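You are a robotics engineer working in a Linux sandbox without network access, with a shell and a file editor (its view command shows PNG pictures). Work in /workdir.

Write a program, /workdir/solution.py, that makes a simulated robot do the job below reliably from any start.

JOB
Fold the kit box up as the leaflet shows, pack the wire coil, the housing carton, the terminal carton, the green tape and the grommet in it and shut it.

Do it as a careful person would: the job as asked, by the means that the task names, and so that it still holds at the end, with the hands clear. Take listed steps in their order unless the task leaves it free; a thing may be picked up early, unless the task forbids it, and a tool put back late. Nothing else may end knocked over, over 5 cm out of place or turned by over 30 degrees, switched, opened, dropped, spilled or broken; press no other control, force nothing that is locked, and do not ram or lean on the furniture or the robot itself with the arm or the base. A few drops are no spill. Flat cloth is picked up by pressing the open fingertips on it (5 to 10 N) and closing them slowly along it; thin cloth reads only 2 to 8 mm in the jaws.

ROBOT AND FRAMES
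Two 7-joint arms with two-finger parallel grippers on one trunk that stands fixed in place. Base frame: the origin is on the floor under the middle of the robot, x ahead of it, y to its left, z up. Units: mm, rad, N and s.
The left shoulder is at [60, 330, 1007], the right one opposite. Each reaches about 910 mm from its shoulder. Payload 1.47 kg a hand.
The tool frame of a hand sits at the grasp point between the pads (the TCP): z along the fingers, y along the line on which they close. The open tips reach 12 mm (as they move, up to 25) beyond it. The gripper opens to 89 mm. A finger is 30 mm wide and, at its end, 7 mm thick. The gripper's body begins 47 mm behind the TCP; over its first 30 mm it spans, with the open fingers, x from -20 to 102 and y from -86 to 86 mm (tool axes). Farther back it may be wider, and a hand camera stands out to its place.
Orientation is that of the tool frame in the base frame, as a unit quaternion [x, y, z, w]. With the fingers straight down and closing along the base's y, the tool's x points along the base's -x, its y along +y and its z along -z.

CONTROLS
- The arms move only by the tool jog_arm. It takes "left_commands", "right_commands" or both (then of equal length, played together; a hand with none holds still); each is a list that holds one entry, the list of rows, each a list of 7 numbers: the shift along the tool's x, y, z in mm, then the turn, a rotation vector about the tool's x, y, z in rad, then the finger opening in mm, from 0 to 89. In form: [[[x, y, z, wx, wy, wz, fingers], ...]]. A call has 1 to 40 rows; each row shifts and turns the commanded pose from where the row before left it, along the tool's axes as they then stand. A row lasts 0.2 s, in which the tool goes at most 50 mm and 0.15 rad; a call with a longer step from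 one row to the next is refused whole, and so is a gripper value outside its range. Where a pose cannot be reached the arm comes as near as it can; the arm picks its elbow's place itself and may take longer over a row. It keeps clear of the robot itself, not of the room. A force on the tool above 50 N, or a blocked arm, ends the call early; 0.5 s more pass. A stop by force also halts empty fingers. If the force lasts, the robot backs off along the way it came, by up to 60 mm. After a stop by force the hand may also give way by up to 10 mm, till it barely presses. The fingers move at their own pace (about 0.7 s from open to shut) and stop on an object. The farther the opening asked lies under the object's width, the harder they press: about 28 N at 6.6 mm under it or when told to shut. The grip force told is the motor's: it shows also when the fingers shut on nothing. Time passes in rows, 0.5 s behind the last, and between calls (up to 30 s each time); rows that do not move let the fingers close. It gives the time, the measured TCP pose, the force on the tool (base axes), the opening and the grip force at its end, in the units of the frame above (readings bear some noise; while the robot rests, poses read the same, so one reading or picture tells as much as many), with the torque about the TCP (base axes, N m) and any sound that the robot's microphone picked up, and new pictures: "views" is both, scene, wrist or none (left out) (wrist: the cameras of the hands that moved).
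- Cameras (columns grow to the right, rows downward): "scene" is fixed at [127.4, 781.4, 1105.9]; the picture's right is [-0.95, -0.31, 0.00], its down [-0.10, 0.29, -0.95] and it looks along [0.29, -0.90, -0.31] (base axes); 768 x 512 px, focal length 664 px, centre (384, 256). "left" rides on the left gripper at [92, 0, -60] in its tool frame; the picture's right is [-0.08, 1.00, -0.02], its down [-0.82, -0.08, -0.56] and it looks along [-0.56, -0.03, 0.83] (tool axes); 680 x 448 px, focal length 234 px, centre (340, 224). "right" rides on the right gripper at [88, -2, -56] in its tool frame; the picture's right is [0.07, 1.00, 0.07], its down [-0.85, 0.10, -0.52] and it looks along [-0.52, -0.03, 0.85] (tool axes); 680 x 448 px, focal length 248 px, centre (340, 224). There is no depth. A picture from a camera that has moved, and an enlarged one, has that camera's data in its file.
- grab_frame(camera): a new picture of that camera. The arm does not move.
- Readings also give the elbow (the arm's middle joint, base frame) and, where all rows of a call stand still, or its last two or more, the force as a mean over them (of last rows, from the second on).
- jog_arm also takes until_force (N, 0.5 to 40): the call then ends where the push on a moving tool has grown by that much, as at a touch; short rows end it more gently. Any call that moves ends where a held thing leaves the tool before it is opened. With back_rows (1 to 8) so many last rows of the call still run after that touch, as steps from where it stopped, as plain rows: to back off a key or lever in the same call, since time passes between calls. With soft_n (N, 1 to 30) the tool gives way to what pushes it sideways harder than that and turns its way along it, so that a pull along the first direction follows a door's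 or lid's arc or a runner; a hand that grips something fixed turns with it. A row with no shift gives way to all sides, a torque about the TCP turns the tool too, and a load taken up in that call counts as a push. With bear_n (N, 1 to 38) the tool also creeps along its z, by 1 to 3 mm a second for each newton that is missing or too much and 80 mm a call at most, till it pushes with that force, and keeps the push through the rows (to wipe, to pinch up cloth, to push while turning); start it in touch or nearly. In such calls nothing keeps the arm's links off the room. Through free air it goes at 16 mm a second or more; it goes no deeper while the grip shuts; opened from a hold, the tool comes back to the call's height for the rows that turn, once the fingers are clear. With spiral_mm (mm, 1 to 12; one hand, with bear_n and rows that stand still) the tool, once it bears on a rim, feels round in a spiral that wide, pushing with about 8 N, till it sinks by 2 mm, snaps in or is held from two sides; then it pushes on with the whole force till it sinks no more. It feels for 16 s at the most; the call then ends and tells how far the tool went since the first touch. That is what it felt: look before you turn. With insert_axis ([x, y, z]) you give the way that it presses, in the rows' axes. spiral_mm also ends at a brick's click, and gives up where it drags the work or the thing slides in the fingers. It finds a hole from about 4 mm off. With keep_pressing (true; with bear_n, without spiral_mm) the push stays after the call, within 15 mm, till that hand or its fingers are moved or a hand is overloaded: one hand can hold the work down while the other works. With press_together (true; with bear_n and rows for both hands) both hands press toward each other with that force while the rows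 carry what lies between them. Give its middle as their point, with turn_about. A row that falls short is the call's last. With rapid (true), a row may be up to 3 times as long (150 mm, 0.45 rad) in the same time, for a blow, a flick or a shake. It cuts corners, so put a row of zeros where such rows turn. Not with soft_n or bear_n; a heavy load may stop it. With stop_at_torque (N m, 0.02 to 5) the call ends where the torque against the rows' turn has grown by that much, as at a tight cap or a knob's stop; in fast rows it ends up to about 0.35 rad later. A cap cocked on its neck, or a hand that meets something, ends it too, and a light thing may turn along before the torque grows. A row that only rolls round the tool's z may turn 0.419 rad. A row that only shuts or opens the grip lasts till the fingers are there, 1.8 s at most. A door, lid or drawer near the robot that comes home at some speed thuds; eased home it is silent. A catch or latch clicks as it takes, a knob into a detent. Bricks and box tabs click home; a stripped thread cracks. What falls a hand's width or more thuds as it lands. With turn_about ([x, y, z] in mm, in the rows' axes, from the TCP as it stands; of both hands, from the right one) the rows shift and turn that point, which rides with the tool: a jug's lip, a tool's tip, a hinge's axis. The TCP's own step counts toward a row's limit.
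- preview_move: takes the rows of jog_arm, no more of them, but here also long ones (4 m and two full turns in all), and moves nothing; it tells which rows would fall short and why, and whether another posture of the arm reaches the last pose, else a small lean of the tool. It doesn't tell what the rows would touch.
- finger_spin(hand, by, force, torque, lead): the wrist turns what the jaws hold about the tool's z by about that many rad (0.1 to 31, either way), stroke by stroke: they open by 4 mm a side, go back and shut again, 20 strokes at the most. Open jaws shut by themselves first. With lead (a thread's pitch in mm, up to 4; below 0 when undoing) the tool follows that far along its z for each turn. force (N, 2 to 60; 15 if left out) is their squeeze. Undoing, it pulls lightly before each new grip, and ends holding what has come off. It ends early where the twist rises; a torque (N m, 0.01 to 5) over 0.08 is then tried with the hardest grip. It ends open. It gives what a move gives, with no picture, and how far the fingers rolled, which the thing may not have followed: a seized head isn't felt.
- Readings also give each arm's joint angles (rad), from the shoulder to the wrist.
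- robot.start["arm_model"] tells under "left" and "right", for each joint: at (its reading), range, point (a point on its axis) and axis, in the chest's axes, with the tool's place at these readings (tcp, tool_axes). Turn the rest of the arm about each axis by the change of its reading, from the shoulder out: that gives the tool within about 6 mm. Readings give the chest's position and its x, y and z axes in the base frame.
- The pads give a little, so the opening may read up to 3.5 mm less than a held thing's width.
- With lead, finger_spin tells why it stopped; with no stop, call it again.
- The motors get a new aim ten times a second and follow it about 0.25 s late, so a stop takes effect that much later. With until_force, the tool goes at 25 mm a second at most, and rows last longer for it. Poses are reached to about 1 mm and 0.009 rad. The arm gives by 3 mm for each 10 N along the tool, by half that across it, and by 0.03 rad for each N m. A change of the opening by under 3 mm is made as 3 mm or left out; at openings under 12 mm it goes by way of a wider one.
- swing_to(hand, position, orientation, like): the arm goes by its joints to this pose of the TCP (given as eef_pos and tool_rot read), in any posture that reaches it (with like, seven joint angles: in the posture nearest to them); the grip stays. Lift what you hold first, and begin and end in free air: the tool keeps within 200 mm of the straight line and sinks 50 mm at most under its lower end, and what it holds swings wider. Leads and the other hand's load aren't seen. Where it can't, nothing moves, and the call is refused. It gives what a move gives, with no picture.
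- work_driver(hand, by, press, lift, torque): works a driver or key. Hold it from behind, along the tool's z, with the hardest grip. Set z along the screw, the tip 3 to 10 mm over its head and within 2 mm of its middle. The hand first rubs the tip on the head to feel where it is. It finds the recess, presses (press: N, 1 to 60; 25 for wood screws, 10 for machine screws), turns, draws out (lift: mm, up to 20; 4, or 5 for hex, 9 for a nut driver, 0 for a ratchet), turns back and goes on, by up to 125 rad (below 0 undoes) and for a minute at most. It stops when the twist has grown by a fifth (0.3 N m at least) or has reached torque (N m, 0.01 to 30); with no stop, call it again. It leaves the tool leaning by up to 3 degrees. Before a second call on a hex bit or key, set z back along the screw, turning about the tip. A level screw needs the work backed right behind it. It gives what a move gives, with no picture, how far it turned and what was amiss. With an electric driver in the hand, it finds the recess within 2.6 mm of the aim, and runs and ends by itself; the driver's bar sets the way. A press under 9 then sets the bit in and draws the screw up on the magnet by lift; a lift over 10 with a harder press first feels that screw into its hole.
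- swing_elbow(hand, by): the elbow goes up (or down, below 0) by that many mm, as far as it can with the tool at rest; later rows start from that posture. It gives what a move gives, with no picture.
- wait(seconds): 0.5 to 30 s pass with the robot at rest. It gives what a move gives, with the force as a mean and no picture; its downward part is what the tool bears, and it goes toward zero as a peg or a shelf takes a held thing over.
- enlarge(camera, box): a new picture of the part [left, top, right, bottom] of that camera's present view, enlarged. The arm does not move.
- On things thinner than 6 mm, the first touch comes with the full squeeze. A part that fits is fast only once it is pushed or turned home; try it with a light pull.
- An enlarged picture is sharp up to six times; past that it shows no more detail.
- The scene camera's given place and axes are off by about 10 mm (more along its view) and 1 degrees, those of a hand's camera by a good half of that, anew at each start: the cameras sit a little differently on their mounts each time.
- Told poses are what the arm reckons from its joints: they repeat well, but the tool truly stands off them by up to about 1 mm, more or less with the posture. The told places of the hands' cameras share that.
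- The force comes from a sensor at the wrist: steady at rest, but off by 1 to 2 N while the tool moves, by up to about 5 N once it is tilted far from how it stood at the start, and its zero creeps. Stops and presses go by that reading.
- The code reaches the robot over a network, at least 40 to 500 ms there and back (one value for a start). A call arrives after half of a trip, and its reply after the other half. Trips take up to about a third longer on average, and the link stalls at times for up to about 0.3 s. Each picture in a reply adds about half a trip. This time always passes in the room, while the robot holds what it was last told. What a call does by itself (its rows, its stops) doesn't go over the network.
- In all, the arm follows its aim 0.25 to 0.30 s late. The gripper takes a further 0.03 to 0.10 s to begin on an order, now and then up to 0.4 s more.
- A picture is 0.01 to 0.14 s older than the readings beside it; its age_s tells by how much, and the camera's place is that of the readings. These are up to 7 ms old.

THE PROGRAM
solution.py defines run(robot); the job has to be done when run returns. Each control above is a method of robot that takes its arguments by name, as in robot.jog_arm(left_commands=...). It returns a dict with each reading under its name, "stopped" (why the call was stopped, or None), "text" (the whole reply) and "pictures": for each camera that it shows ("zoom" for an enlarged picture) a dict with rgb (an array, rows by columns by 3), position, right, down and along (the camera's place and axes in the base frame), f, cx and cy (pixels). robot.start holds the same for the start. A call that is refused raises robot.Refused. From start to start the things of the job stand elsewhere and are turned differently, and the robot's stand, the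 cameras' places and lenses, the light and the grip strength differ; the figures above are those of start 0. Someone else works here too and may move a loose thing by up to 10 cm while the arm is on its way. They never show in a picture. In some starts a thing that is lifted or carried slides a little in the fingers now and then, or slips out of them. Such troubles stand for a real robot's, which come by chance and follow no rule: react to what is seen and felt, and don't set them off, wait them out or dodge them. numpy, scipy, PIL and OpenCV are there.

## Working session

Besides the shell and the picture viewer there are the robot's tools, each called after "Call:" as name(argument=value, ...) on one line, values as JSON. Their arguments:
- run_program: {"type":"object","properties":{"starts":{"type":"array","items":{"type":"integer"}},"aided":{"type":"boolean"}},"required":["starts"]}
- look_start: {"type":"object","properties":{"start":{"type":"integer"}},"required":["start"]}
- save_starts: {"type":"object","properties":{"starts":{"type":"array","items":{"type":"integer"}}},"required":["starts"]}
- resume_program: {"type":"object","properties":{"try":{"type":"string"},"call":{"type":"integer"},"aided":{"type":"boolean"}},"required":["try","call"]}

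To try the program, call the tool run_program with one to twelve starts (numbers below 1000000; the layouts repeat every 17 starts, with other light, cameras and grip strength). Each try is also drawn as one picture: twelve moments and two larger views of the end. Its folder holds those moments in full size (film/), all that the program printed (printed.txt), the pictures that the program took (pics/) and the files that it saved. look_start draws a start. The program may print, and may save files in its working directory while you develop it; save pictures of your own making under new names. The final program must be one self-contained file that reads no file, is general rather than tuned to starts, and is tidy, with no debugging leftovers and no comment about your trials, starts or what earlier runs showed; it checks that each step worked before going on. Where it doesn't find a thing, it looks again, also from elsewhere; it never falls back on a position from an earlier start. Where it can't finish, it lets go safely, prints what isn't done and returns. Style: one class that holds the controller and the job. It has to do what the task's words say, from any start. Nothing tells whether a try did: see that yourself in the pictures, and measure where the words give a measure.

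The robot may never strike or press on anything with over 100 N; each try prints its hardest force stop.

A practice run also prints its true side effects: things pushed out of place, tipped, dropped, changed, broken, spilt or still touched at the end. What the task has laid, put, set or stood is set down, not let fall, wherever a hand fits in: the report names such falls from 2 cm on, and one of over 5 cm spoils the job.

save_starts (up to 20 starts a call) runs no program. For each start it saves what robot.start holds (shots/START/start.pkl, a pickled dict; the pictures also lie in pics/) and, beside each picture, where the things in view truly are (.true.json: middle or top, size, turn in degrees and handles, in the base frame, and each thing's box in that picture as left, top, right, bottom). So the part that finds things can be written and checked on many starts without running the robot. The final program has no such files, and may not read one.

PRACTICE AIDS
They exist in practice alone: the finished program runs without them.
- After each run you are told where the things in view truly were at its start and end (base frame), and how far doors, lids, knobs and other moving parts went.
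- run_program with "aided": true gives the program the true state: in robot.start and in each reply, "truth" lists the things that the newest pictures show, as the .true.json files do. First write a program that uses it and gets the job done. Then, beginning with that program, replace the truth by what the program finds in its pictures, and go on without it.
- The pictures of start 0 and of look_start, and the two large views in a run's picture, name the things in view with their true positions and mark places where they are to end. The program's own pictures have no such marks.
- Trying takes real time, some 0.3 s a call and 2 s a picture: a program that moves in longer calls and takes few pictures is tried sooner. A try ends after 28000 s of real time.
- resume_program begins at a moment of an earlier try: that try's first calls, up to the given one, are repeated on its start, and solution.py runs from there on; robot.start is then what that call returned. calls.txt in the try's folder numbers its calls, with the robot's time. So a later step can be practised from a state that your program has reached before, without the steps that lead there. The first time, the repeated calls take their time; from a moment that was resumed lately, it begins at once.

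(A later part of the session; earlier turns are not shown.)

View /workdir/v/all_scene.png

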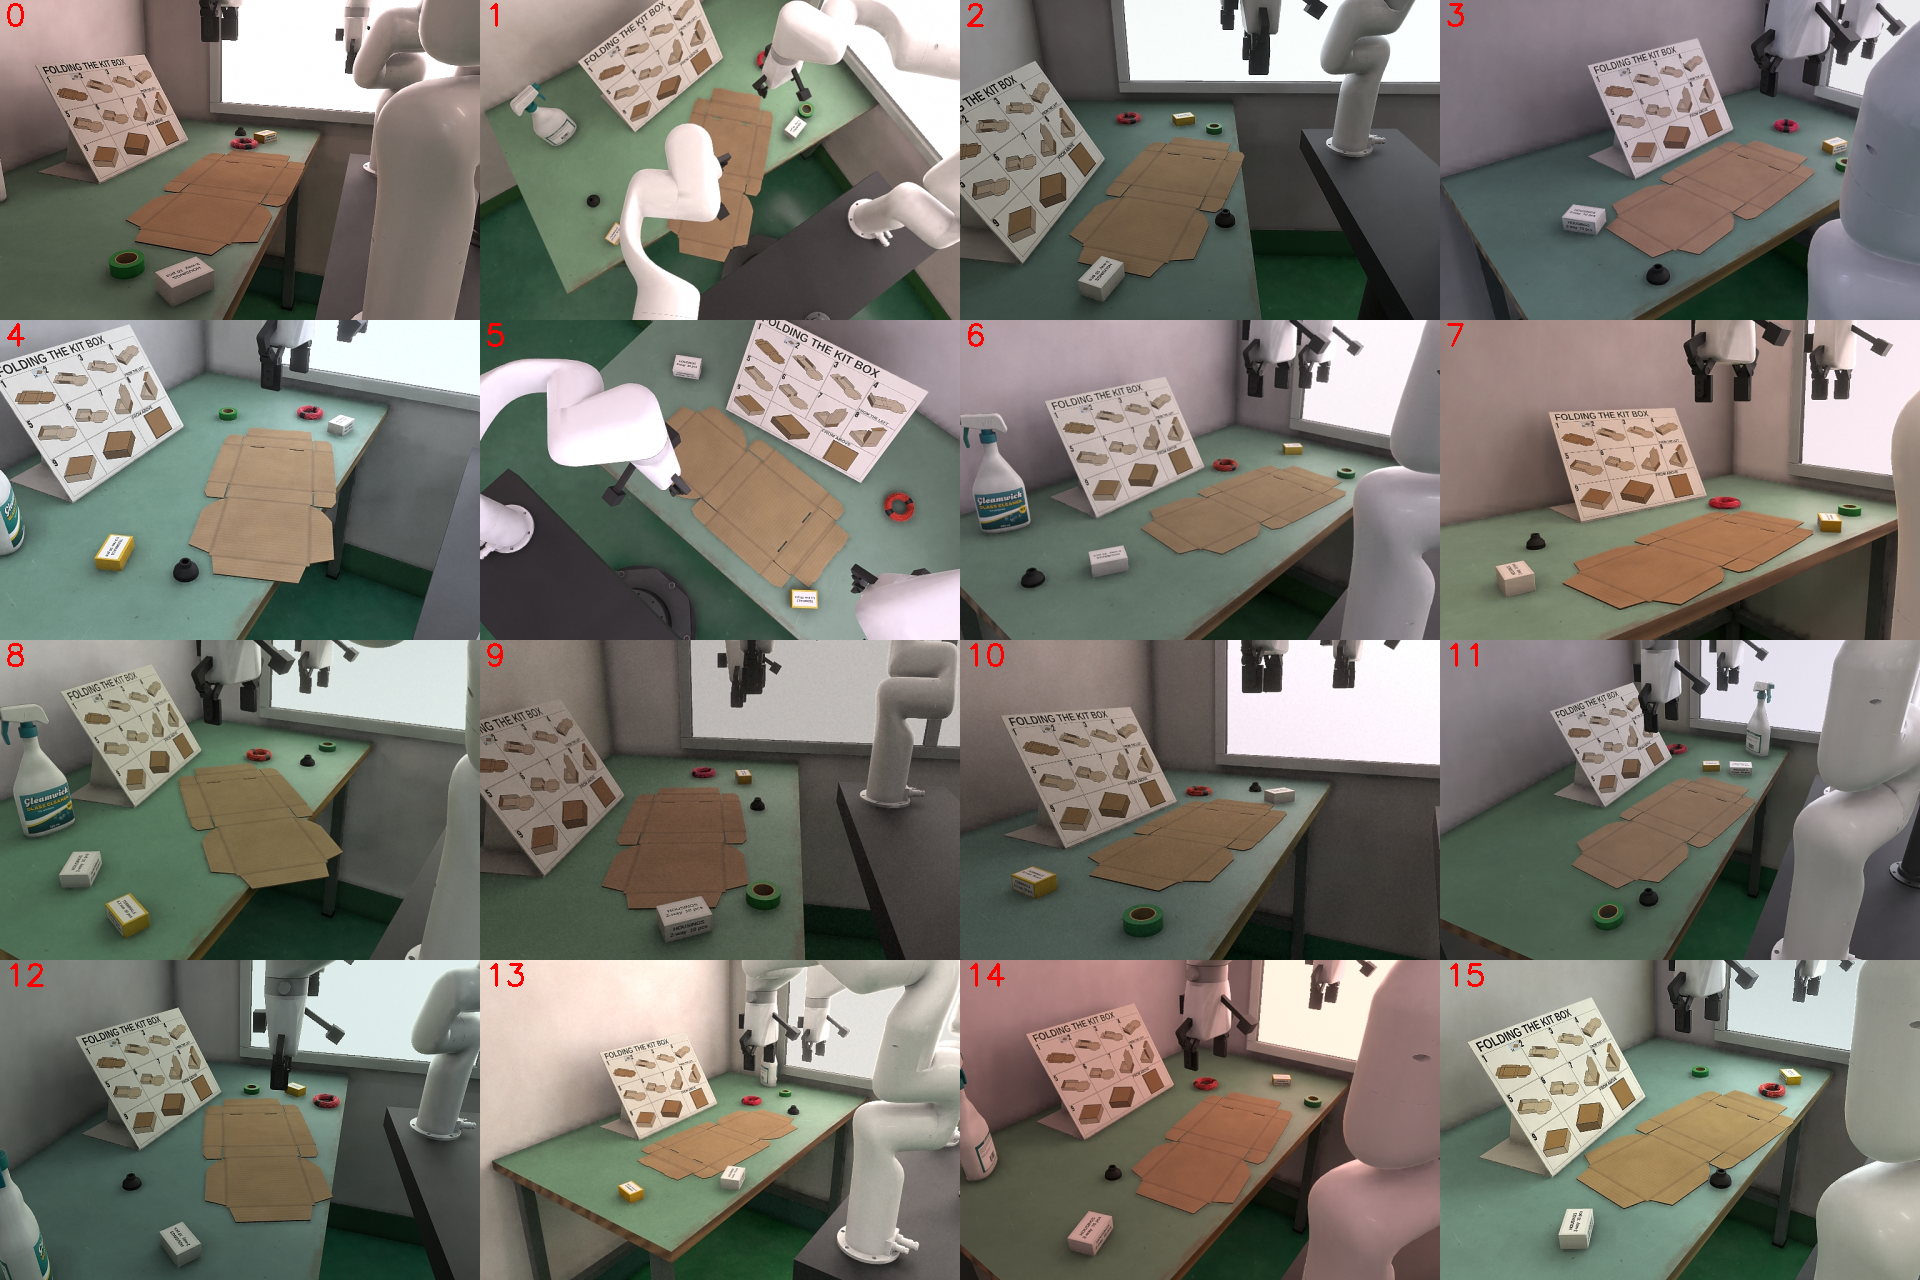

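```bash
cd /workdir && cat > solution.py <<'E'
import numpy as np, cv2
def run(robot):
    def sv(r,n,k='zoom'):
        cv2.imwrite(n+'.png', r['pictures'][k]['rgb'][:,:,::-1]); print(n, r['pictures'][k]['rgb'].shape, r['text'])
    for i,b in enumerate([[390,0,730,270],[420,10,570,110],[530,50,680,150],[590,80,740,180],[390,60,540,160],[480,100,630,200],[560,140,710,240],[450,130,600,230],[520,170,670,270],[420,250,620,430],[290,130,490,300]]):
        sv(robot.enlarge(camera='scene',box=b),f'z{i}')
E
python3 - <<'E'
import json,glob,pickle
for s in range(17):
    d={}
    for f in glob.glob(f'/workdir/shots/{s}/pics/*.true.json'):
        for t in json.load(open(f))['things']:
            t.pop('box',None); d[t['name']]=t
    p=pickle.load(open(f'/workdir/shots/{s}/start.pkl','rb'))
    print(s,d['kit box']['centre'],d['kit box']['yaw'],d['kit box']['size'],[ (k[:4],d[k]['centre'][:2],d[k].get('size')) for k in d if not k.startswith('kit')])
    print('      ',p['left_eef_pos'],p['left_tool_rot'],p['right_eef_pos'],p['right_tool_rot'],p['pictures']['scene']['position'],p['pictures']['scene']['f'],p['chest position'])
E
```

```text
0 [412.0, -158.0, 746.0] 0.0 [183.0, 193.0, 3.0] [('wire', [481.0, -420.0], None), ('hous', [346.0, 311.0], [68.0, 47.0, 30.0]), ('term', [435.0, -504.0], [66.0, 45.0, 28.0]), ('gree', [450.0, 293.0], [52.0, 52.0, 20.0]), ('grom', [533.0, -550.0], [40.0, 40.0, 26.0])]
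       [389.0, 45.9, 1085.7] [0.0, 1.0, 0.001, 0.0] [188.7, -593.8, 978.9] [0.0, 1.0, 0.001, 0.0] [ 127.4  781.4 1105.9] 664.4 [-0.2, 0.1, 1007.0]
1 [516.0, -93.0, 744.0] 45.0 [183.0, 193.0, 3.0] [('wire', [699.0, -403.0], None), ('hous', [433.0, -319.0], [66.0, 45.0, 31.0]), ('term', [460.0, 356.0], [58.0, 39.0, 27.0]), ('gree', [466.0, -395.0], [54.0, 54.0, 19.0]), ('grom', [595.0, 370.0], [42.0, 42.0, 25.0])]
       [383.7, 78.4, 1066.1] [0.0, 1.0, 0.0, 0.0] [516.9, -257.5, 995.9] [0.0, 1.0, 0.0, -0.001] [ 217.1  130.6 1824.8] 547.7 [0.0, 0.1, 1007.0]
2 [533.0, -202.0, 735.0] -17.0 [183.0, 193.0, 3.0] [('wire', [719.0, -567.0], None), ('hous', [651.0, 191.0], [66.0, 45.0, 31.0]), ('term', [534.0, -542.0], [64.0, 44.0, 26.0]), ('gree', [436.0, -467.0], [50.0, 50.0, 20.0]), ('grom', [432.0, 13.0], [43.0, 43.0, 28.0])]
       [390.8, 25.1, 1075.6] [0.0, 1.0, 0.0, 0.002] [402.2, -499.4, 1057.4] [0.001, 1.0, 0.0, 0.001] [ 479.7  728.6 1244.9] 651.7 [0.0, 0.0, 1007.2]
3 [632.0, -16.0, 739.0] 14.0 [183.0, 193.0, 3.0] [('wire', [782.0, -339.0], None), ('hous', [647.0, 395.0], [75.0, 51.0, 32.0]), ('term', [592.0, -336.0], [58.0, 40.0, 28.0]), ('gree', [503.0, -273.0], [53.0, 53.0, 19.0]), ('grom', [424.0, 349.0], [43.0, 43.0, 24.0])]
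       [373.4, 116.1, 1070.8] [0.001, 1.0, 0.0, 0.0] [551.6, -299.6, 1017.5] [0.001, 1.0, 0.001, -0.001] [ -99.6  637.3 1276.6] 703.4 [-0.1, 0.0, 1006.9]
4 [556.0, -80.0, 750.0] 23.0 [183.0, 193.0, 3.0] [('wire', [608.0, -414.0], None), ('hous', [492.0, -360.0], [67.0, 46.0, 31.0]), ('term', [645.0, 347.0], [65.0, 44.0, 24.0]), ('gree', [809.0, -270.0], [55.0, 55.0, 19.0]), ('grom', [517.0, 314.0], [43.0, 43.0, 27.0])]
       [444.4, 128.8, 1053.3] [0.0, 1.0, 0.0, 0.0] [454.4, -216.7, 1049.8] [0.0, 1.0, 0.0, 0.0] [ 176.4  698.2 1245.1] 676.5 [0.1, -0.0, 1007.0]
5 [552.0, -131.0, 741.0] 1.0 [183.0, 193.0, 3.0] [('wire', [787.0, -381.0], None), ('hous', [712.0, 313.0], [75.0, 52.0, 31.0]), ('term', [438.0, -343.0], [62.0, 42.0, 26.0]), ('gree', [542.0, -540.0], [57.0, 57.0, 20.0]), ('grom', [448.0, 308.0], [40.0, 40.0, 25.0])]
       [389.1, 45.4, 1057.7] [0.0, 1.0, 0.0, 0.0] [473.2, -406.1, 1080.4] [-0.002, 1.0, 0.001, 0.0] [ 280.1 -214.7 1841.8] 674.4 [-0.0, -0.0, 1007.1]
6 [480.0, -121.0, 743.0] -10.0 [183.0, 193.0, 3.0] [('wire', [689.0, -198.0], None), ('hous', [555.0, 378.0], [69.0, 47.0, 30.0]), ('term', [589.0, -448.0], [59.0, 40.0, 28.0]), ('gree', [369.0, -362.0], [52.0, 52.0, 18.0]), ('grom', [632.0, 497.0], [43.0, 43.0, 25.0])]
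       [379.7, 96.7, 1073.8] [0.0, 1.0, 0.0, 0.0] [420.7, -193.3, 1039.5] [0.003, 1.0, 0.001, 0.0] [ -17.2  813.9 1226.5] 687.0 [0.1, 0.1, 1007.0]
7 [580.0, -76.0, 734.0] 3.0 [183.0, 193.0, 3.0] [('wire', [751.0, -288.0], None), ('hous', [676.0, 358.0], [67.0, 46.0, 30.0]), ('term', [443.0, -284.0], [64.0, 44.0, 27.0]), ('gree', [461.0, -438.0], [56.0, 56.0, 20.0]), ('grom', [830.0, 240.0], [39.0, 39.0, 28.0])]
       [452.0, 99.1, 1039.5] [-0.001, 1.0, 0.0, 0.0] [416.9, -201.6, 1038.9] [0.0, 1.0, 0.0, 0.0] [   4.2  661.1 1033.4] 703.4 [0.1, 0.2, 1007.1]
8 [621.0, 25.0, 740.0] 50.0 [183.0, 193.0, 3.0] [('wire', [732.0, -230.0], None), ('hous', [656.0, 462.0], [73.0, 50.0, 28.0]), ('term', [494.0, 496.0], [62.0, 42.0, 26.0]), ('gree', [592.0, -418.0], [55.0, 55.0, 19.0]), ('grom', [584.0, -265.0], [45.0, 45.0, 27.0])]
       [468.3, 256.9, 1024.0] [0.0, 1.0, 0.0, 0.0] [555.9, -219.4, 978.9] [0.0, 1.0, 0.0, 0.0] [  65.8  800.1 1184.2] 681.1 [-0.1, -0.1, 1006.9]
9 [565.0, -165.0, 732.0] 10.0 [183.0, 193.0, 3.0] [('wire', [582.0, -501.0], None), ('hous', [472.0, 242.0], [73.0, 50.0, 30.0]), ('term', [449.0, -457.0], [60.0, 41.0, 28.0]), ('gree', [357.0, 155.0], [58.0, 58.0, 19.0]), ('grom', [392.0, -245.0], [39.0, 39.0, 28.0])]
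       [389.9, 37.0, 1070.1] [-0.001, 1.0, 0.0, 0.0] [455.9, -356.8, 989.2] [0.0, 1.0, 0.0, -0.001] [ 344.8  743.2 1145.3] 651.0 [0.1, 0.2, 1006.9]
10 [640.0, -122.0, 733.0] 0.0 [183.0, 193.0, 3.0] [('wire', [808.0, -368.0], None), ('hous', [557.0, -382.0], [72.0, 49.0, 32.0]), ('term', [754.0, 329.0], [61.0, 41.0, 27.0]), ('gree', [532.0, 347.0], [55.0, 55.0, 19.0]), ('grom', [662.0, -473.0], [41.0, 41.0, 27.0])]
       [449.1, 108.2, 1050.0] [0.0, 1.0, 0.0, -0.001] [383.1, -259.8, 1055.1] [-0.001, 1.0, 0.0, 0.001] [ 229.7  773.9 1045.3] 687.3 [0.1, -0.2, 1006.8]
11 [457.0, -83.0, 739.0] -10.0 [183.0, 193.0, 3.0] [('wire', [693.0, -482.0], None), ('hous', [404.0, -389.0], [75.0, 51.0, 28.0]), ('term', [503.0, -369.0], [57.0, 39.0, 25.0]), ('gree', [423.0, 374.0], [58.0, 58.0, 19.0]), ('grom', [379.0, 298.0], [39.0, 39.0, 25.0])]
       [458.2, 68.9, 1036.1] [-0.002, 1.0, 0.0, 0.0] [427.5, -285.9, 1053.8] [0.0, 1.0, 0.0, 0.0] [  61.   810.8 1287.7] 629.1 [-0.0, 0.1, 1007.1]
12 [536.0, -253.0, 737.0] 13.0 [183.0, 193.0, 3.0] [('wire', [345.0, -465.0], None), ('hous', [602.0, 209.0], [65.0, 45.0, 28.0]), ('term', [444.0, -530.0], [58.0, 40.0, 27.0]), ('gree', [588.0, -518.0], [54.0, 54.0, 18.0]), ('grom', [760.0, 51.0], [40.0, 40.0, 25.0])]
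       [461.9, -29.5, 977.4] [0.001, 1.0, 0.0, 0.0] [414.7, -495.4, 1073.3] [-0.001, 1.0, 0.0, 0.0] [ 400.5  682.7 1229.9] 619.9 [0.2, 0.1, 1006.9]
13 [619.0, 151.0, 746.0] 174.0 [183.0, 193.0, 3.0] [('wire', [726.0, -273.0], None), ('hous', [430.0, 286.0], [71.0, 49.0, 30.0]), ('term', [598.0, 488.0], [57.0, 39.0, 25.0]), ('gree', [662.0, -431.0], [50.0, 50.0, 18.0]), ('grom', [540.0, -267.0], [45.0, 45.0, 28.0])]
       [432.5, 163.8, 1042.8] [0.0, 1.0, 0.0, 0.0] [431.6, -167.3, 996.4] [0.0, 1.0, 0.0, 0.0] [-144.8 1119.6 1327.1] 703.4 [-0.0, 0.2, 1006.9]
14 [519.0, -129.0, 737.0] 11.0 [183.0, 193.0, 3.0] [('wire', [743.0, -302.0], None), ('hous', [486.0, 390.0], [73.0, 50.0, 30.0]), ('term', [545.0, -481.0], [60.0, 41.0, 27.0]), ('gree', [391.0, -397.0], [54.0, 54.0, 20.0]), ('grom', [602.0, 238.0], [39.0, 39.0, 26.0])]
       [455.6, 80.9, 1012.2] [0.0, 1.0, 0.0, 0.0] [365.8, -283.8, 1076.9] [0.0, 1.0, 0.0, 0.0] [   6.   683.4 1288.7] 609.2 [-0.1, 0.1, 1007.1]
15 [511.0, -156.0, 747.0] -6.0 [183.0, 193.0, 3.0] [('wire', [481.0, -417.0], None), ('hous', [499.0, 319.0], [65.0, 44.0, 31.0]), ('term', [474.0, -532.0], [65.0, 44.0, 27.0]), ('gree', [725.0, -414.0], [55.0, 55.0, 18.0]), ('grom', [379.0, 48.0], [44.0, 44.0, 28.0])]
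       [462.6, 15.6, 1055.4] [0.001, 1.0, 0.0, 0.0] [437.1, -467.7, 1023.5] [-0.002, 1.0, -0.001, -0.002] [  21.9  686.6 1271.1] 703.4 [-0.1, -0.2, 1007.1]
16 [611.0, 30.0, 743.0] -7.0 [183.0, 193.0, 3.0] [('wire', [495.0, -406.0], None), ('hous', [528.0, -311.0], [72.0, 49.0, 30.0]), ('term', [632.0, 476.0], [61.0, 41.0, 27.0]), ('gree', [663.0, -335.0], [50.0, 50.0, 18.0]), ('grom', [477.0, 353.0], [45.0, 45.0, 28.0])]
       [426.7, 179.0, 1005.9] [0.0, 1.0, 0.0, 0.0] [425.8, -180.0, 1040.7] [0.001, 1.0, 0.001, 0.0] [   4.6  753.  1273.8] 703.4 [-0.0, -0.2, 1007.1]
```

Call:
run_program(starts=[5])

```text
start 5: the program ran to its end; ended at 4 s after 11 calls; force stops 0; side effects: none; picture: runs/002_start5/film.png
truly, at the start (base frame, mm): kit box middle [552.0, -131.0, 741.0], turned 1.0 degrees; wire coil middle [787.0, -381.0, 749.0]; kit box inside top [552.0, -130.0, 743.0], turned 1.0 degrees; housing carton middle [712.0, 313.0, 755.0], turned -57.0 degrees; terminal carton middle [438.0, -343.0, 753.0], turned 130.0 degrees; green tape middle [542.0, -540.0, 750.0], turned 53.0 degrees; grommet middle [448.0, 308.0, 752.0], turned 115.0 degrees; kit box left back ear middle [433.0, -12.0, 741.0], turned to 0.0 degrees (shut 90.0, open 0.0); kit box left lid wing middle [440.0, 109.0, 741.0], turned to 0.0 degrees (shut 90.0, open 0.0); kit box back wall middle [550.0, -9.0, 741.0], turned to -0.0 degrees (shut 90.0, open 0.0); kit box lid middle [548.0, 108.0, 741.0], turned to 0.0 degrees (shut 90.0, open 0.0); kit box inner wall middle [555.0, -311.0, 741.0], turned to 0.0 degrees (shut 90.0, open 0.0); kit box left side middle [435.0, -133.0, 741.0], turned to 0.0 degrees (shut 90.0, open 0.0); kit box wall top middle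 [554.0, -282.0, 741.0], turned to -0.0 degrees (shut 90.0, open 0.0); kit box left front ear middle [437.0, -256.0, 741.0], turned to -0.0 degrees (shut 90.0, open 0.0); kit box front wall middle [554.0, -254.0, 741.0], turned to -0.0 degrees (shut 90.0, open 0.0)
truly, at the end (base frame, mm): kit box middle [552.0, -131.0, 741.0], turned 1.0 degrees; wire coil middle [787.0, -381.0, 749.0]; kit box inside top [552.0, -130.0, 743.0], turned 1.0 degrees; housing carton middle [712.0, 313.0, 755.0], turned -57.0 degrees; terminal carton middle [438.0, -343.0, 753.0], turned 130.0 degrees; green tape middle [542.0, -540.0, 750.0], turned 53.0 degrees; grommet middle [448.0, 308.0, 752.0], turned 115.0 degrees; kit box left back ear middle [433.0, -12.0, 741.0], turned to 0.0 degrees (shut 90.0, open 0.0); kit box left lid wing middle [440.0, 109.0, 741.0], turned to 0.0 degrees (shut 90.0, open 0.0); kit box back wall middle [550.0, -9.0, 741.0], turned to -0.0 degrees (shut 90.0, open 0.0); kit box lid middle [548.0, 108.0, 741.0], turned to 0.0 degrees (shut 90.0, open 0.0); kit box inner wall middle [555.0, -311.0, 741.0], turned to 0.0 degrees (shut 90.0, open 0.0); kit box left side middle [435.0, -133.0, 741.0], turned to 0.0 degrees (shut 90.0, open 0.0); kit box wall top middle [554.0, -282.0, 741.0], turned to -0.0 degrees (shut 90.0, open 0.0); kit box left front ear middle [437.0, -256.0, 741.0], turned to -0.0 degrees (shut 90.0, open 0.0); kit box front wall middle [554.0, -254.0, 741.0], turned to -0.0 degrees (shut 90.0, open 0.0)
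truly, parts that move: kit box left back ear turns from 90 (shut) to 0 (open) degrees: 0 at the start, 0 to 0 on the way, 0 at the end; kit box left lid wing turns from 90 (shut) to 0 (open) degrees: 0 at the start, 0 to 0 on the way, 0 at the end; kit box back wall turns from 90 (shut) to 0 (open) degrees: -0 at the start, -0 to -0 on the way, -0 at the end; kit box lid turns from 90 (shut) to 0 (open) degrees: 0 at the start, 0 to 0 on the way, 0 at the end; kit box inner wall turns from 90 (shut) to 0 (open) degrees: 0 at the start, 0 to 0 on the way, 0 at the end; kit box left side turns from 90 (shut) to 0 (open) degrees: 0 at the start, 0 to 0 on the way, 0 at the end; kit box wall top turns from 90 (shut) to 0 (open) degrees: -0 at the start, -0 to -0 on the way, -0 at the end; kit box left front ear turns from 90 (shut) to 0 (open) degrees: -0 at the start, -0 to -0 on the way, -0 at the end
z0 (512, 768, 3) 1.90 times; it has an f, cx and cy of its own
z1 (512, 768, 3) 5.12 times; it has an f, cx and cy of its own
z2 (512, 768, 3) 5.12 times; it has an f, cx and cy of its own
z3 (512, 768, 3) 5.12 times; it has an f, cx and cy of its own
z4 (512, 768, 3) 5.12 times; it has an f, cx and cy of its own
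z5 (512, 768, 3) 5.12 times; it has an f, cx and cy of its own
z6 (512, 768, 3) 5.12 times; it has an f, cx and cy of its own
z7 (512, 768, 3) 5.12 times; it has an f, cx and cy of its own
z8 (512, 768, 3) 5.12 times; it has an f, cx and cy of its own
z9 (512, 768, 3) 2.84 times; it has an f, cx and cy of its own
z10 (512, 768, 3) 3.01 times; it has an f, cx and cy of its own
```

```bash
cd /workdir && ls -R runs/002_start5; cd runs/002_start5; python3 -c "
import cv2,numpy as np,glob
f=lambda i:cv2.imread(glob.glob(f'**/z{i}.png',recursive=True)[0])
cv2.imwrite('/workdir/v/a.png',np.vstack([np.hstack([f(0),f(1)]),np.hstack([f(2),f(3)]),np.hstack([f(4),f(5)])]))
cv2.imwrite('/workdir/v/b.png',np.vstack([np.hstack([f(6),f(7)]),np.hstack([f(8),f(9)]),np.hstack([f(10),f(10)*0])]))
"
```

```text
runs/002_start5:
calls.txt
film
film.png
pics
printed.txt
solution.py
z0.png
z1.png
z10.png
z2.png
z3.png
z4.png
z5.png
z6.png
z7.png
z8.png
z9.png

runs/002_start5/film:
00_0s.png
01_0s.png
02_0s.png
03_0s.png
04_0s.png
05_0s.png
06_4s.png
07_4s.png
08_4s.png
09_4s.png
10_4s.png
11_4s.png

runs/002_start5/pics:
000_left.json
000_left.png
000_right.json
000_right.png
000_scene.json
000_scene.png
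001_zoom.json
001_zoom.png
002_zoom.json
002_zoom.png
003_zoom.json
003_zoom.png
004_zoom.json
004_zoom.png
005_zoom.json
005_zoom.png
006_zoom.json
006_zoom.png
007_zoom.json
007_zoom.png
008_zoom.json
008_zoom.png
009_zoom.json
009_zoom.png
010_zoom.json
010_zoom.png
011_zoom.json
011_zoom.png
```

View /workdir/v/a.png

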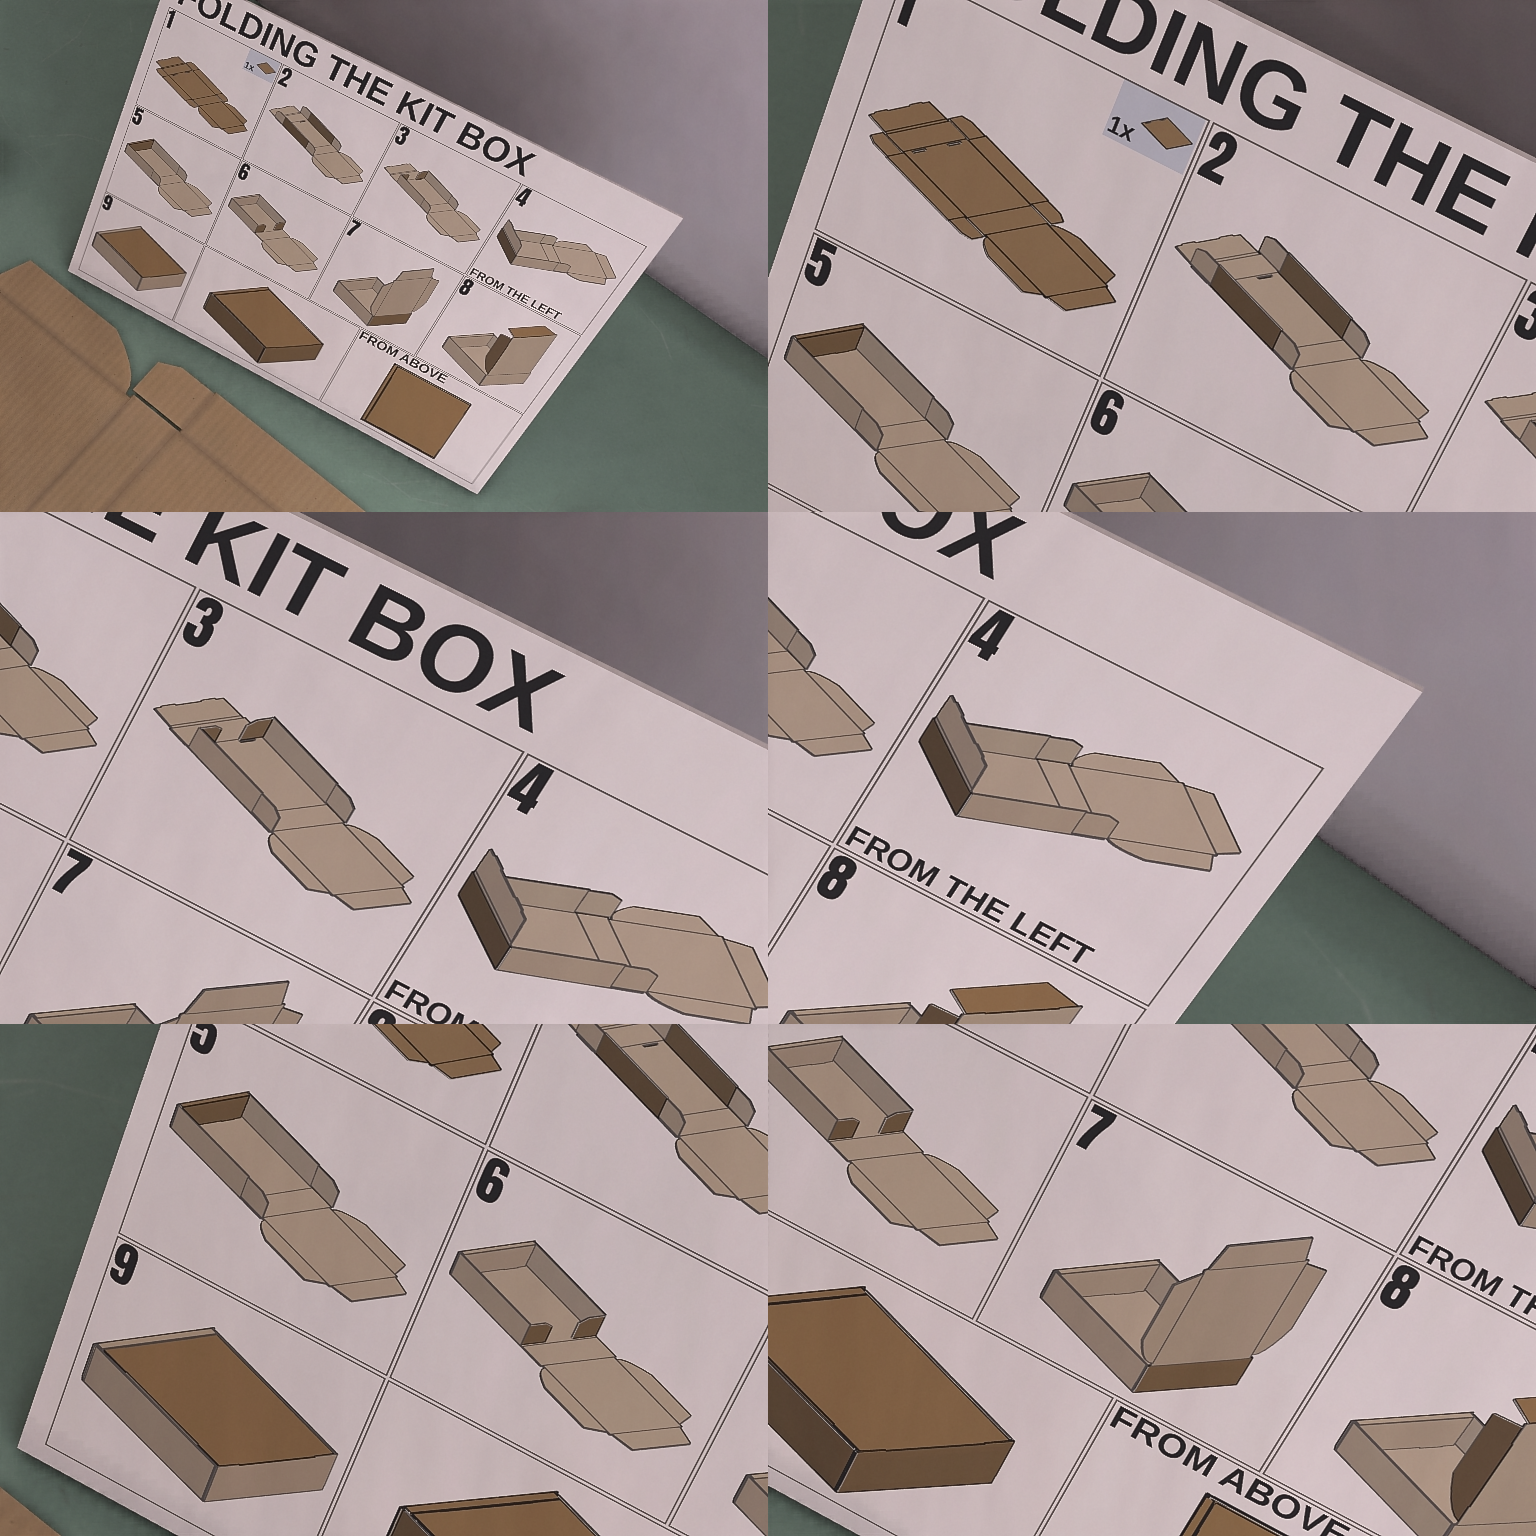

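View /workdir/v/b.png

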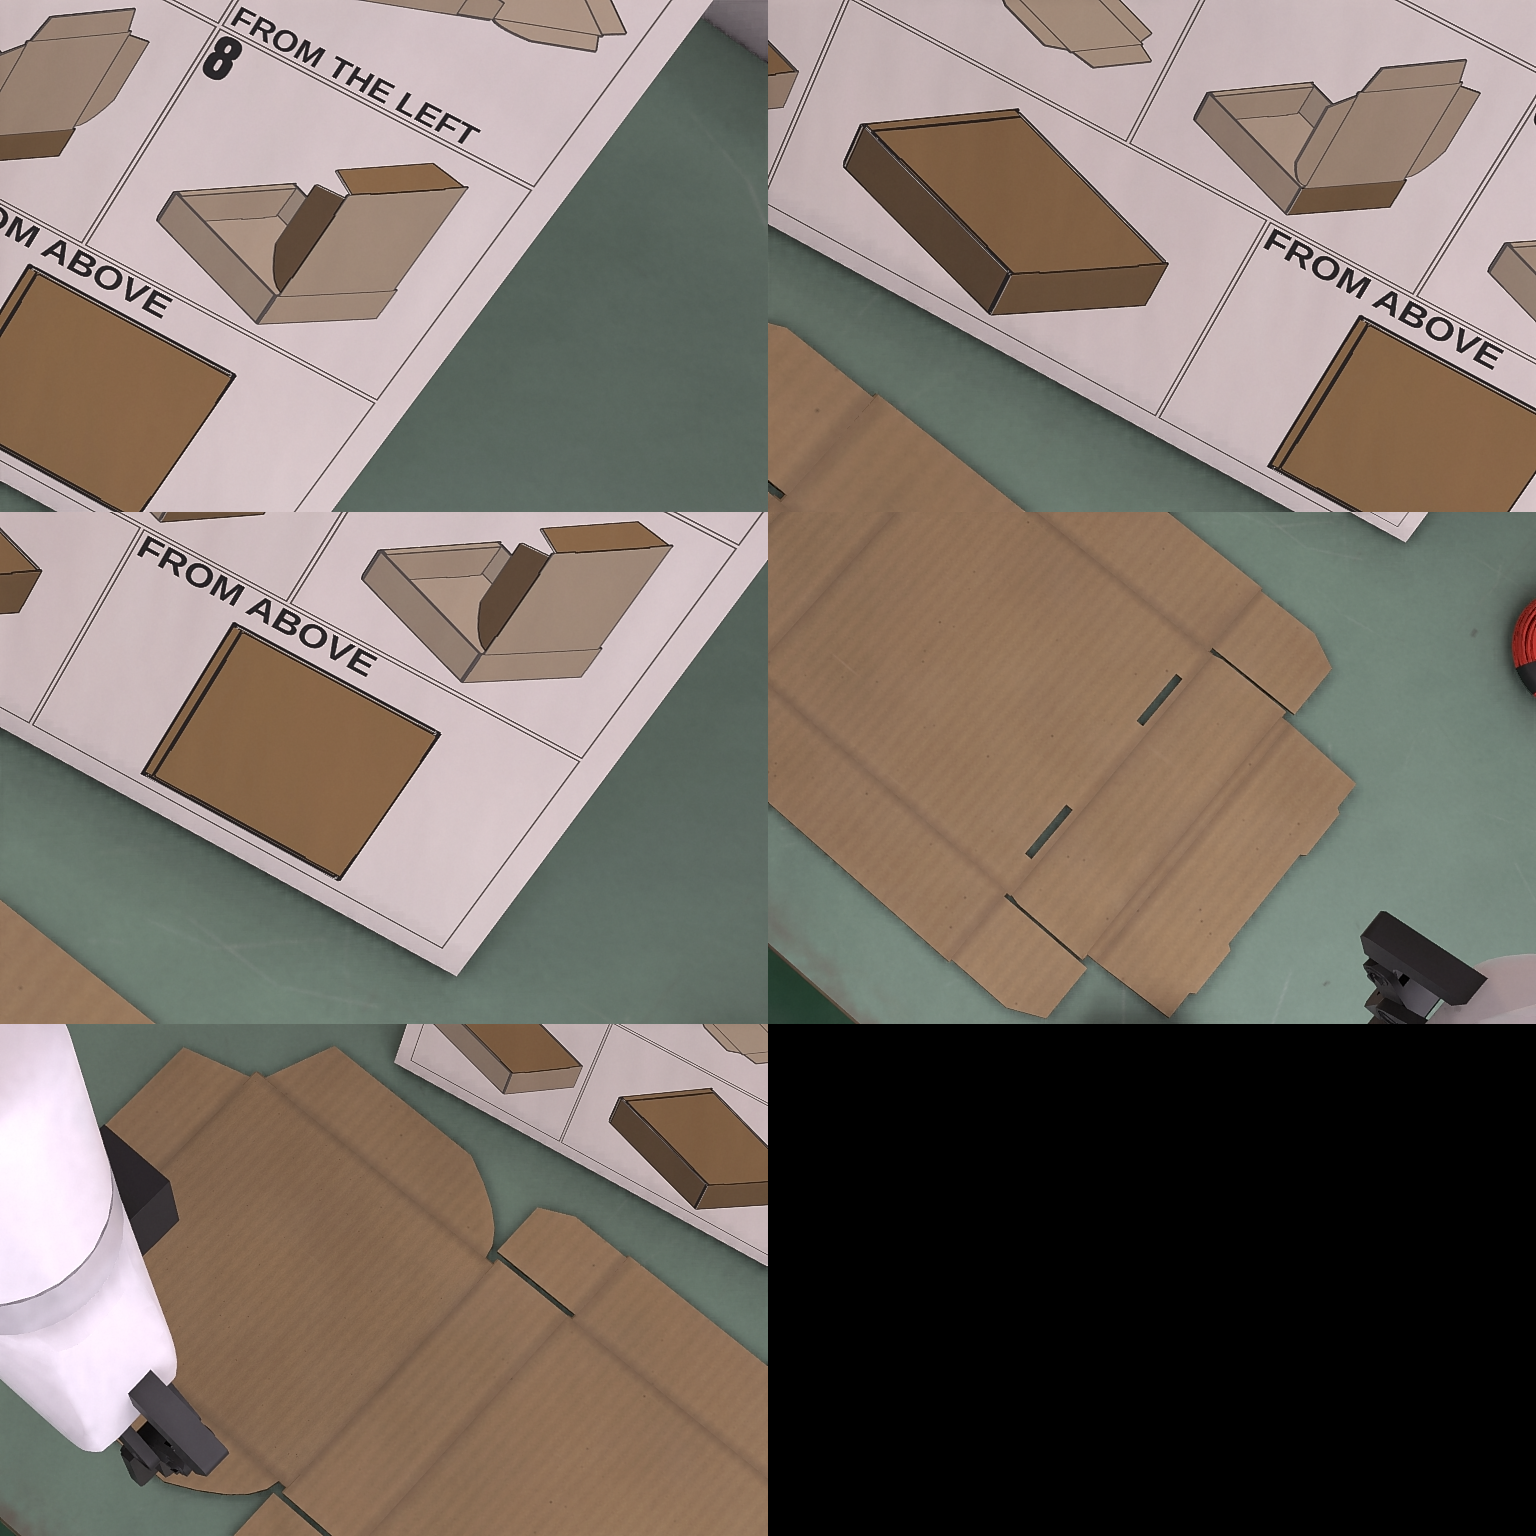

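```bash
cd /workdir && mkdir -p exp && cat > lib.py <<'E'
import numpy as np, cv2, pickle
from scipy.spatial.transform import Rotation as Rot
np.set_printoptions(precision=1, suppress=True, linewidth=200)
def unit(v):
    v=np.asarray(v,float); return v/np.linalg.norm(v)
def rot(axis,deg): return Rot.from_rotvec(unit(axis)*np.radians(deg)).as_matrix()
def frame(z,x):
    z=unit(z); x=np.asarray(x,float); x=unit(x-z*(x@z)); return np.column_stack([x,np.cross(z,x),z])
class Bot:
    def __init__(s,robot):
        s.r=robot; s.st={}; s.take(robot.start)
        s.g={h:(89. if s.st[h+'_gripper_width']>87 else max(0,s.st[h+'_gripper_width'])) for h in('left','right')}
        s.n=0; s.T={}
        for t in robot.start.get('truth',[]) if isinstance(robot.start.get('truth',[]),list) else robot.start['truth']['things']: s.T[t['name']]=t
    def take(s,r):
        s.st.update({k:v for k,v in r.items()}); return r
    def pos(s,h): return np.array(s.st[h+'_eef_pos'],float)
    def R(s,h): return Rot.from_quat(s.st[h+'_tool_rot']).as_matrix()
    def F(s,h): return np.array(s.st[h+'_ft_force'],float)
    def rows(s,h,poses):
        p,R=s.pos(h),s.R(h); out=[]
        for q,Q,g in poses:
            out.append([*(R.T@(q-p)),*Rot.from_matrix(R.T@Q).as_rotvec(),g]); p,R=q,Q
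        return [[float(a) for a in r] for r in out]
    def dense(s,h,wps,step=45,turn=.14):
        p,R,g=s.pos(h),s.R(h),s.g[h]; out=[]
        for w in wps:
            q=p if w[0] is None else np.array(w[0],float); Q=R if len(w)<2 or w[1] is None else w[1]
            if len(w)>2 and w[2] is not None: g=w[2]
            rv=Rot.from_matrix(R.T@Q).as_rotvec()
            n=int(max(1,np.ceil(np.linalg.norm(q-p)/(w[3] if len(w)>3 else step)),np.ceil(np.linalg.norm(rv)/turn)))
            for i in range(1,n+1): out.append((p+(q-p)*i/n,R@Rot.from_rotvec(rv*i/n).as_matrix(),g))
            p,R=q,Q
        return out
    def go(s,left=None,right=None,step=45,turn=.14,**kw):
        P={h:s.dense(h,w,step,turn) for h,w in(('left',left),('right',right)) if w}
        n=max(map(len,P.values()))
        for h in P: P[h]+= [P[h][-1]]*(n-len(P[h]))
        for i in range(0,n,40):
            r=s.take(s.r.jog_arm(**{h+'_commands':[s.rows(h,P[h][i:i+40])] for h in P},**kw))
            for h in P: s.g[h]=P[h][min(n-1,i+39)][2]
            if r['stopped']: print('STOP',r['stopped']); break
        return r
    def mv(s,h,*wps,**kw): return s.go(**{h:list(wps)},**kw)
    def pic(s,cam,name=None,box=None):
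        r=s.r.enlarge(camera=cam,box=[int(b) for b in box]) if box is not None else s.r.grab_frame(camera=cam)
        p=r['pictures']['zoom' if box is not None else cam]
        tr=r.get('truth',[]); tr=tr if isinstance(tr,list) else tr['things']
        for t in tr: s.T[t['name']]=t
        s.seen=tr
        if name: pickle.dump(p,open(name+'.pkl','wb')); cv2.imwrite(name+'.png',p['rgb'][:,:,::-1])
        return p
    def angles(s,tag='',cam='scene',name=None,box=None):
        s.pic(cam,name,box)
        print(tag,'t=%.0f'%s.st['time_s'],{t['name'][8:] or 'box':(t['now'] if 'now' in t else (t.get('centre'),t['yaw'],t.get('tilt'))) for t in s.seen if t['name'].startswith('kit') and 'inside' not in t['name'] and t.get('now',1)!=0})
def project(p,X):
    d=np.asarray(X,float)-p['position']; z=d@p['along']
    return np.stack([p['cx']+p['f']*(d@p['right'])/z,p['cy']+p['f']*(d@p['down'])/z],-1)
E
cat > mk.sh <<'E'
#!/bin/bash
cat /workdir/lib.py "$@" > /workdir/solution.py; python3 -m py_compile /workdir/solution.py
E
chmod +x mk.sh
cat > exp/e1.py <<'E'
def run(robot):
    b=Bot(robot)
    print(type(robot.start.get('truth')))
    c=np.array(b.T['kit box']['centre']); yaw=b.T['kit box']['yaw']; B=rot([0,0,1],yaw)
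    W=lambda u,v,z:c+B@[u,v,z]
    D=frame([0,0,-1],[-1,0,0])
    L=D@rot([0,1,0],34)
    r=b.go(left=[(W(-30,200,190),B@L)],right=[(W(-30,-120,190),B@L)]); print(r['text'])
    b.pic('left','L0'); b.pic('right','R0')
    for h,bs in (('left',[[170,80,400,230],[340,80,570,230],[170,200,400,350],[340,200,570,350]]),('right',[[210,80,440,230],[340,80,570,230],[210,200,440,350],[340,200,570,350]])):
        for i,bx in enumerate(bs): b.pic(h,h[0].upper()+str(i+1),bx)
    # look at the left gripper with the scene camera
    sc=b.pic('scene')
    P=np.array([450,150,900.])
    d=unit((P-sc['position'])*[1,1,0]); dd=unit(P-sc['position']); side=np.cross(d,[0,0,1]); dn=np.cross(dd,side)
    for k,(x,g) in enumerate([(dd,89),(dd,45),(dd,0),(-side,0)]):
        if k==0: b.mv('left',(P,frame([0,0,-1],[-1,0,0])))
        r=b.mv('left',(P,frame(dn,-x),g),(None,),(None,),(None,),(None,))
        px=project(sc,b.pos('left')-dn*50)
        p=b.pic('scene','G%d'%k,[px[0]-150,px[1]-100,px[0]+150,px[1]+100])
        pickle.dump((b.pos('left'),b.R('left')),open('G%d_pose.pkl'%k,'wb'))
        px=project(sc,b.pos('left')-dn*5)
        p=b.pic('scene','H%d'%k,[px[0]-75,px[1]-50,px[0]+75,px[1]+50])
        b.pic('scene','S%d'%k)
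E
./mk.sh exp/e1.py
```

```text
(no output)
```

Call:
run_program(starts=[12], aided=true)

```text
start 12: the program ran to its end; ended at 29 s after 29 calls; force stops 0; side effects: none; picture: runs/003_start12/film.png
truly, at the start (base frame, mm): kit box middle [536.0, -253.0, 737.0], turned 13.0 degrees; wire coil middle [345.0, -465.0, 745.0]; kit box inside top [535.0, -252.0, 739.0], turned 13.0 degrees; housing carton middle [602.0, 209.0, 750.0], turned -44.0 degrees; terminal carton middle [444.0, -530.0, 749.0], turned -37.0 degrees; green tape middle [588.0, -518.0, 745.0], turned 155.0 degrees; grommet middle [760.0, 51.0, 749.0], turned -28.0 degrees; kit box lid middle [483.0, -20.0, 737.0], turned to 0.0 degrees (shut 90.0, open 0.0); kit box left lid wing middle [377.0, -41.0, 737.0], turned to 0.0 degrees (shut 90.0, open 0.0); kit box back wall middle [509.0, -134.0, 737.0], turned to -0.0 degrees (shut 90.0, open 0.0); kit box lid flap middle [458.0, 89.0, 737.0], turned to 0.0 degrees (shut 90.0, open 0.0); kit box right lid wing middle [586.0, 7.0, 737.0], turned to 0.0 degrees (shut 90.0, open 0.0); kit box left back ear middle [395.0, -161.0, 737.0], turned to 0.0 degrees (shut 90.0, open 0.0); kit box right back ear middle [623.0, -109.0, 737.0], turned to 0.0 degrees (shut 90.0, open 0.0); kit box left side middle [422.0, -280.0, 737.0], turned to 0.0 degrees (shut 90.0, open 0.0); kit box left front ear middle [449.0, -399.0, 737.0], turned to -0.0 degrees (shut 90.0, open 0.0)
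truly, at the end (base frame, mm): kit box middle [536.0, -253.0, 737.0], turned 13.0 degrees; wire coil middle [345.0, -465.0, 745.0]; kit box inside top [535.0, -252.0, 739.0], turned 13.0 degrees; housing carton middle [602.0, 209.0, 750.0], turned -44.0 degrees; terminal carton middle [444.0, -530.0, 749.0], turned -37.0 degrees; green tape middle [588.0, -518.0, 745.0], turned 155.0 degrees; grommet middle [760.0, 51.0, 749.0], turned -28.0 degrees; kit box lid flap middle [458.0, 89.0, 737.0], turned to 0.0 degrees (shut 90.0, open 0.0); kit box front wall middle [563.0, -373.0, 737.0], turned to -0.0 degrees (shut 90.0, open 0.0); kit box wall top middle [569.0, -401.0, 737.0], turned to -0.0 degrees (shut 90.0, open 0.0); kit box inner wall middle [576.0, -429.0, 737.0], turned to 0.0 degrees (shut 90.0, open 0.0); kit box left front ear middle [449.0, -399.0, 737.0], turned to -0.0 degrees (shut 90.0, open 0.0); kit box lid middle [483.0, -20.0, 737.0], turned to 0.0 degrees (shut 90.0, open 0.0); kit box right front ear middle [677.0, -347.0, 737.0], turned to -0.0 degrees (shut 90.0, open 0.0); kit box left side middle [422.0, -280.0, 737.0], turned to 0.0 degrees (shut 90.0, open 0.0); kit box right lid wing middle [586.0, 7.0, 737.0], turned to 0.0 degrees (shut 90.0, open 0.0)
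truly, parts that move: kit box lid turns from 90 (shut) to 0 (open) degrees: 0 at the start, 0 to 0 on the way, 0 at the end; kit box left lid wing turns from 90 (shut) to 0 (open) degrees: 0 at the start, 0 to 0 on the way, 0 at the end; kit box back wall turns from 90 (shut) to 0 (open) degrees: -0 at the start, -0 to -0 on the way, -0 at the end; kit box lid flap turns from 90 (shut) to 0 (open) degrees: 0 at the start, 0 to 0 on the way, 0 at the end; kit box right lid wing turns from 90 (shut) to 0 (open) degrees: 0 at the start, 0 to 0 on the way, 0 at the end; kit box left back ear turns from 90 (shut) to 0 (open) degrees: 0 at the start, 0 to 0 on the way, 0 at the end; kit box right back ear turns from 90 (shut) to 0 (open) degrees: 0 at the start, 0 to 0 on the way, 0 at the end; kit box left side turns from 90 (shut) to 0 (open) degrees: 0 at the start, 0 to 0 on the way, 0 at the end
<class 'list'>
time_s: 2.1
left_eef_pos: [462.1, -64.8, 928.0]
left_tool_rot: [-0.108, 0.951, -0.033, -0.289]
left_ft_force: [1.3, 0.4, -1.0]
left_ft_torque: [-0.05, 0.26, 0.01]
left_gripper_width: 88.8
left_grip_force: 0.1
left_joint angles: [0.4, 0.714, 0.307, 1.204, 0.253, 1.627, -2.276]
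left_elbow: [266.0, 226.0, 1195.9]
right_eef_pos: [533.8, -377.0, 927.2]
right_tool_rot: [-0.107, 0.95, -0.034, -0.29]
right_ft_force: [0.2, -0.6, 0.3]
right_ft_torque: [0.05, 0.01, -0.04]
right_gripper_width: 88.8
right_grip_force: 0.0
right_joint angles: [-0.374, 0.602, 0.489, 1.391, -0.335, 1.81, 3.063]
right_elbow: [258.7, -380.8, 1222.1]
left joints allow a turn about the tool's z of: [0.873, -5.585]
right joints allow a turn about the tool's z of: [0.0, -6.283]
chest position: [0.2, 0.1, 1006.9]
chest axes: [[1.0, 0.0002, 0.0001], [-0.0002, 1.0, 0.0], [-0.0001, 0.0, 1.0]]
```

```bash
cd /workdir && cat > mont.py <<'E'
#!/usr/bin/env python3
import sys,cv2,numpy as np,glob,os
# mont.py cols width files...
c=int(sys.argv[1]); w=int(sys.argv[2]); ims=[]
for f in sys.argv[3:]:
    im=cv2.imread(f); im=cv2.resize(im,(w,w*2//3),interpolation=cv2.INTER_AREA)
    if os.environ.get('G'): im=(255*(im/255.)**float(os.environ['G'])).astype(np.uint8)
    cv2.putText(im,os.path.basename(f)[:-4],(4,18),0,.6,(0,255,255),2); ims.append(im)
while len(ims)%c: ims.append(ims[0]*0)
cv2.imwrite('/workdir/v/m.png',np.vstack([np.hstack(ims[i:i+c]) for i in range(0,len(ims),c)]))
E
chmod +x mont.py; cd runs/003_start12; G=0.6 ../../mont.py 3 600 L0.png R0.png S0.png G0.png G2.png G3.png H0.png H2.png H3.png
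```

```text
(no output)
```

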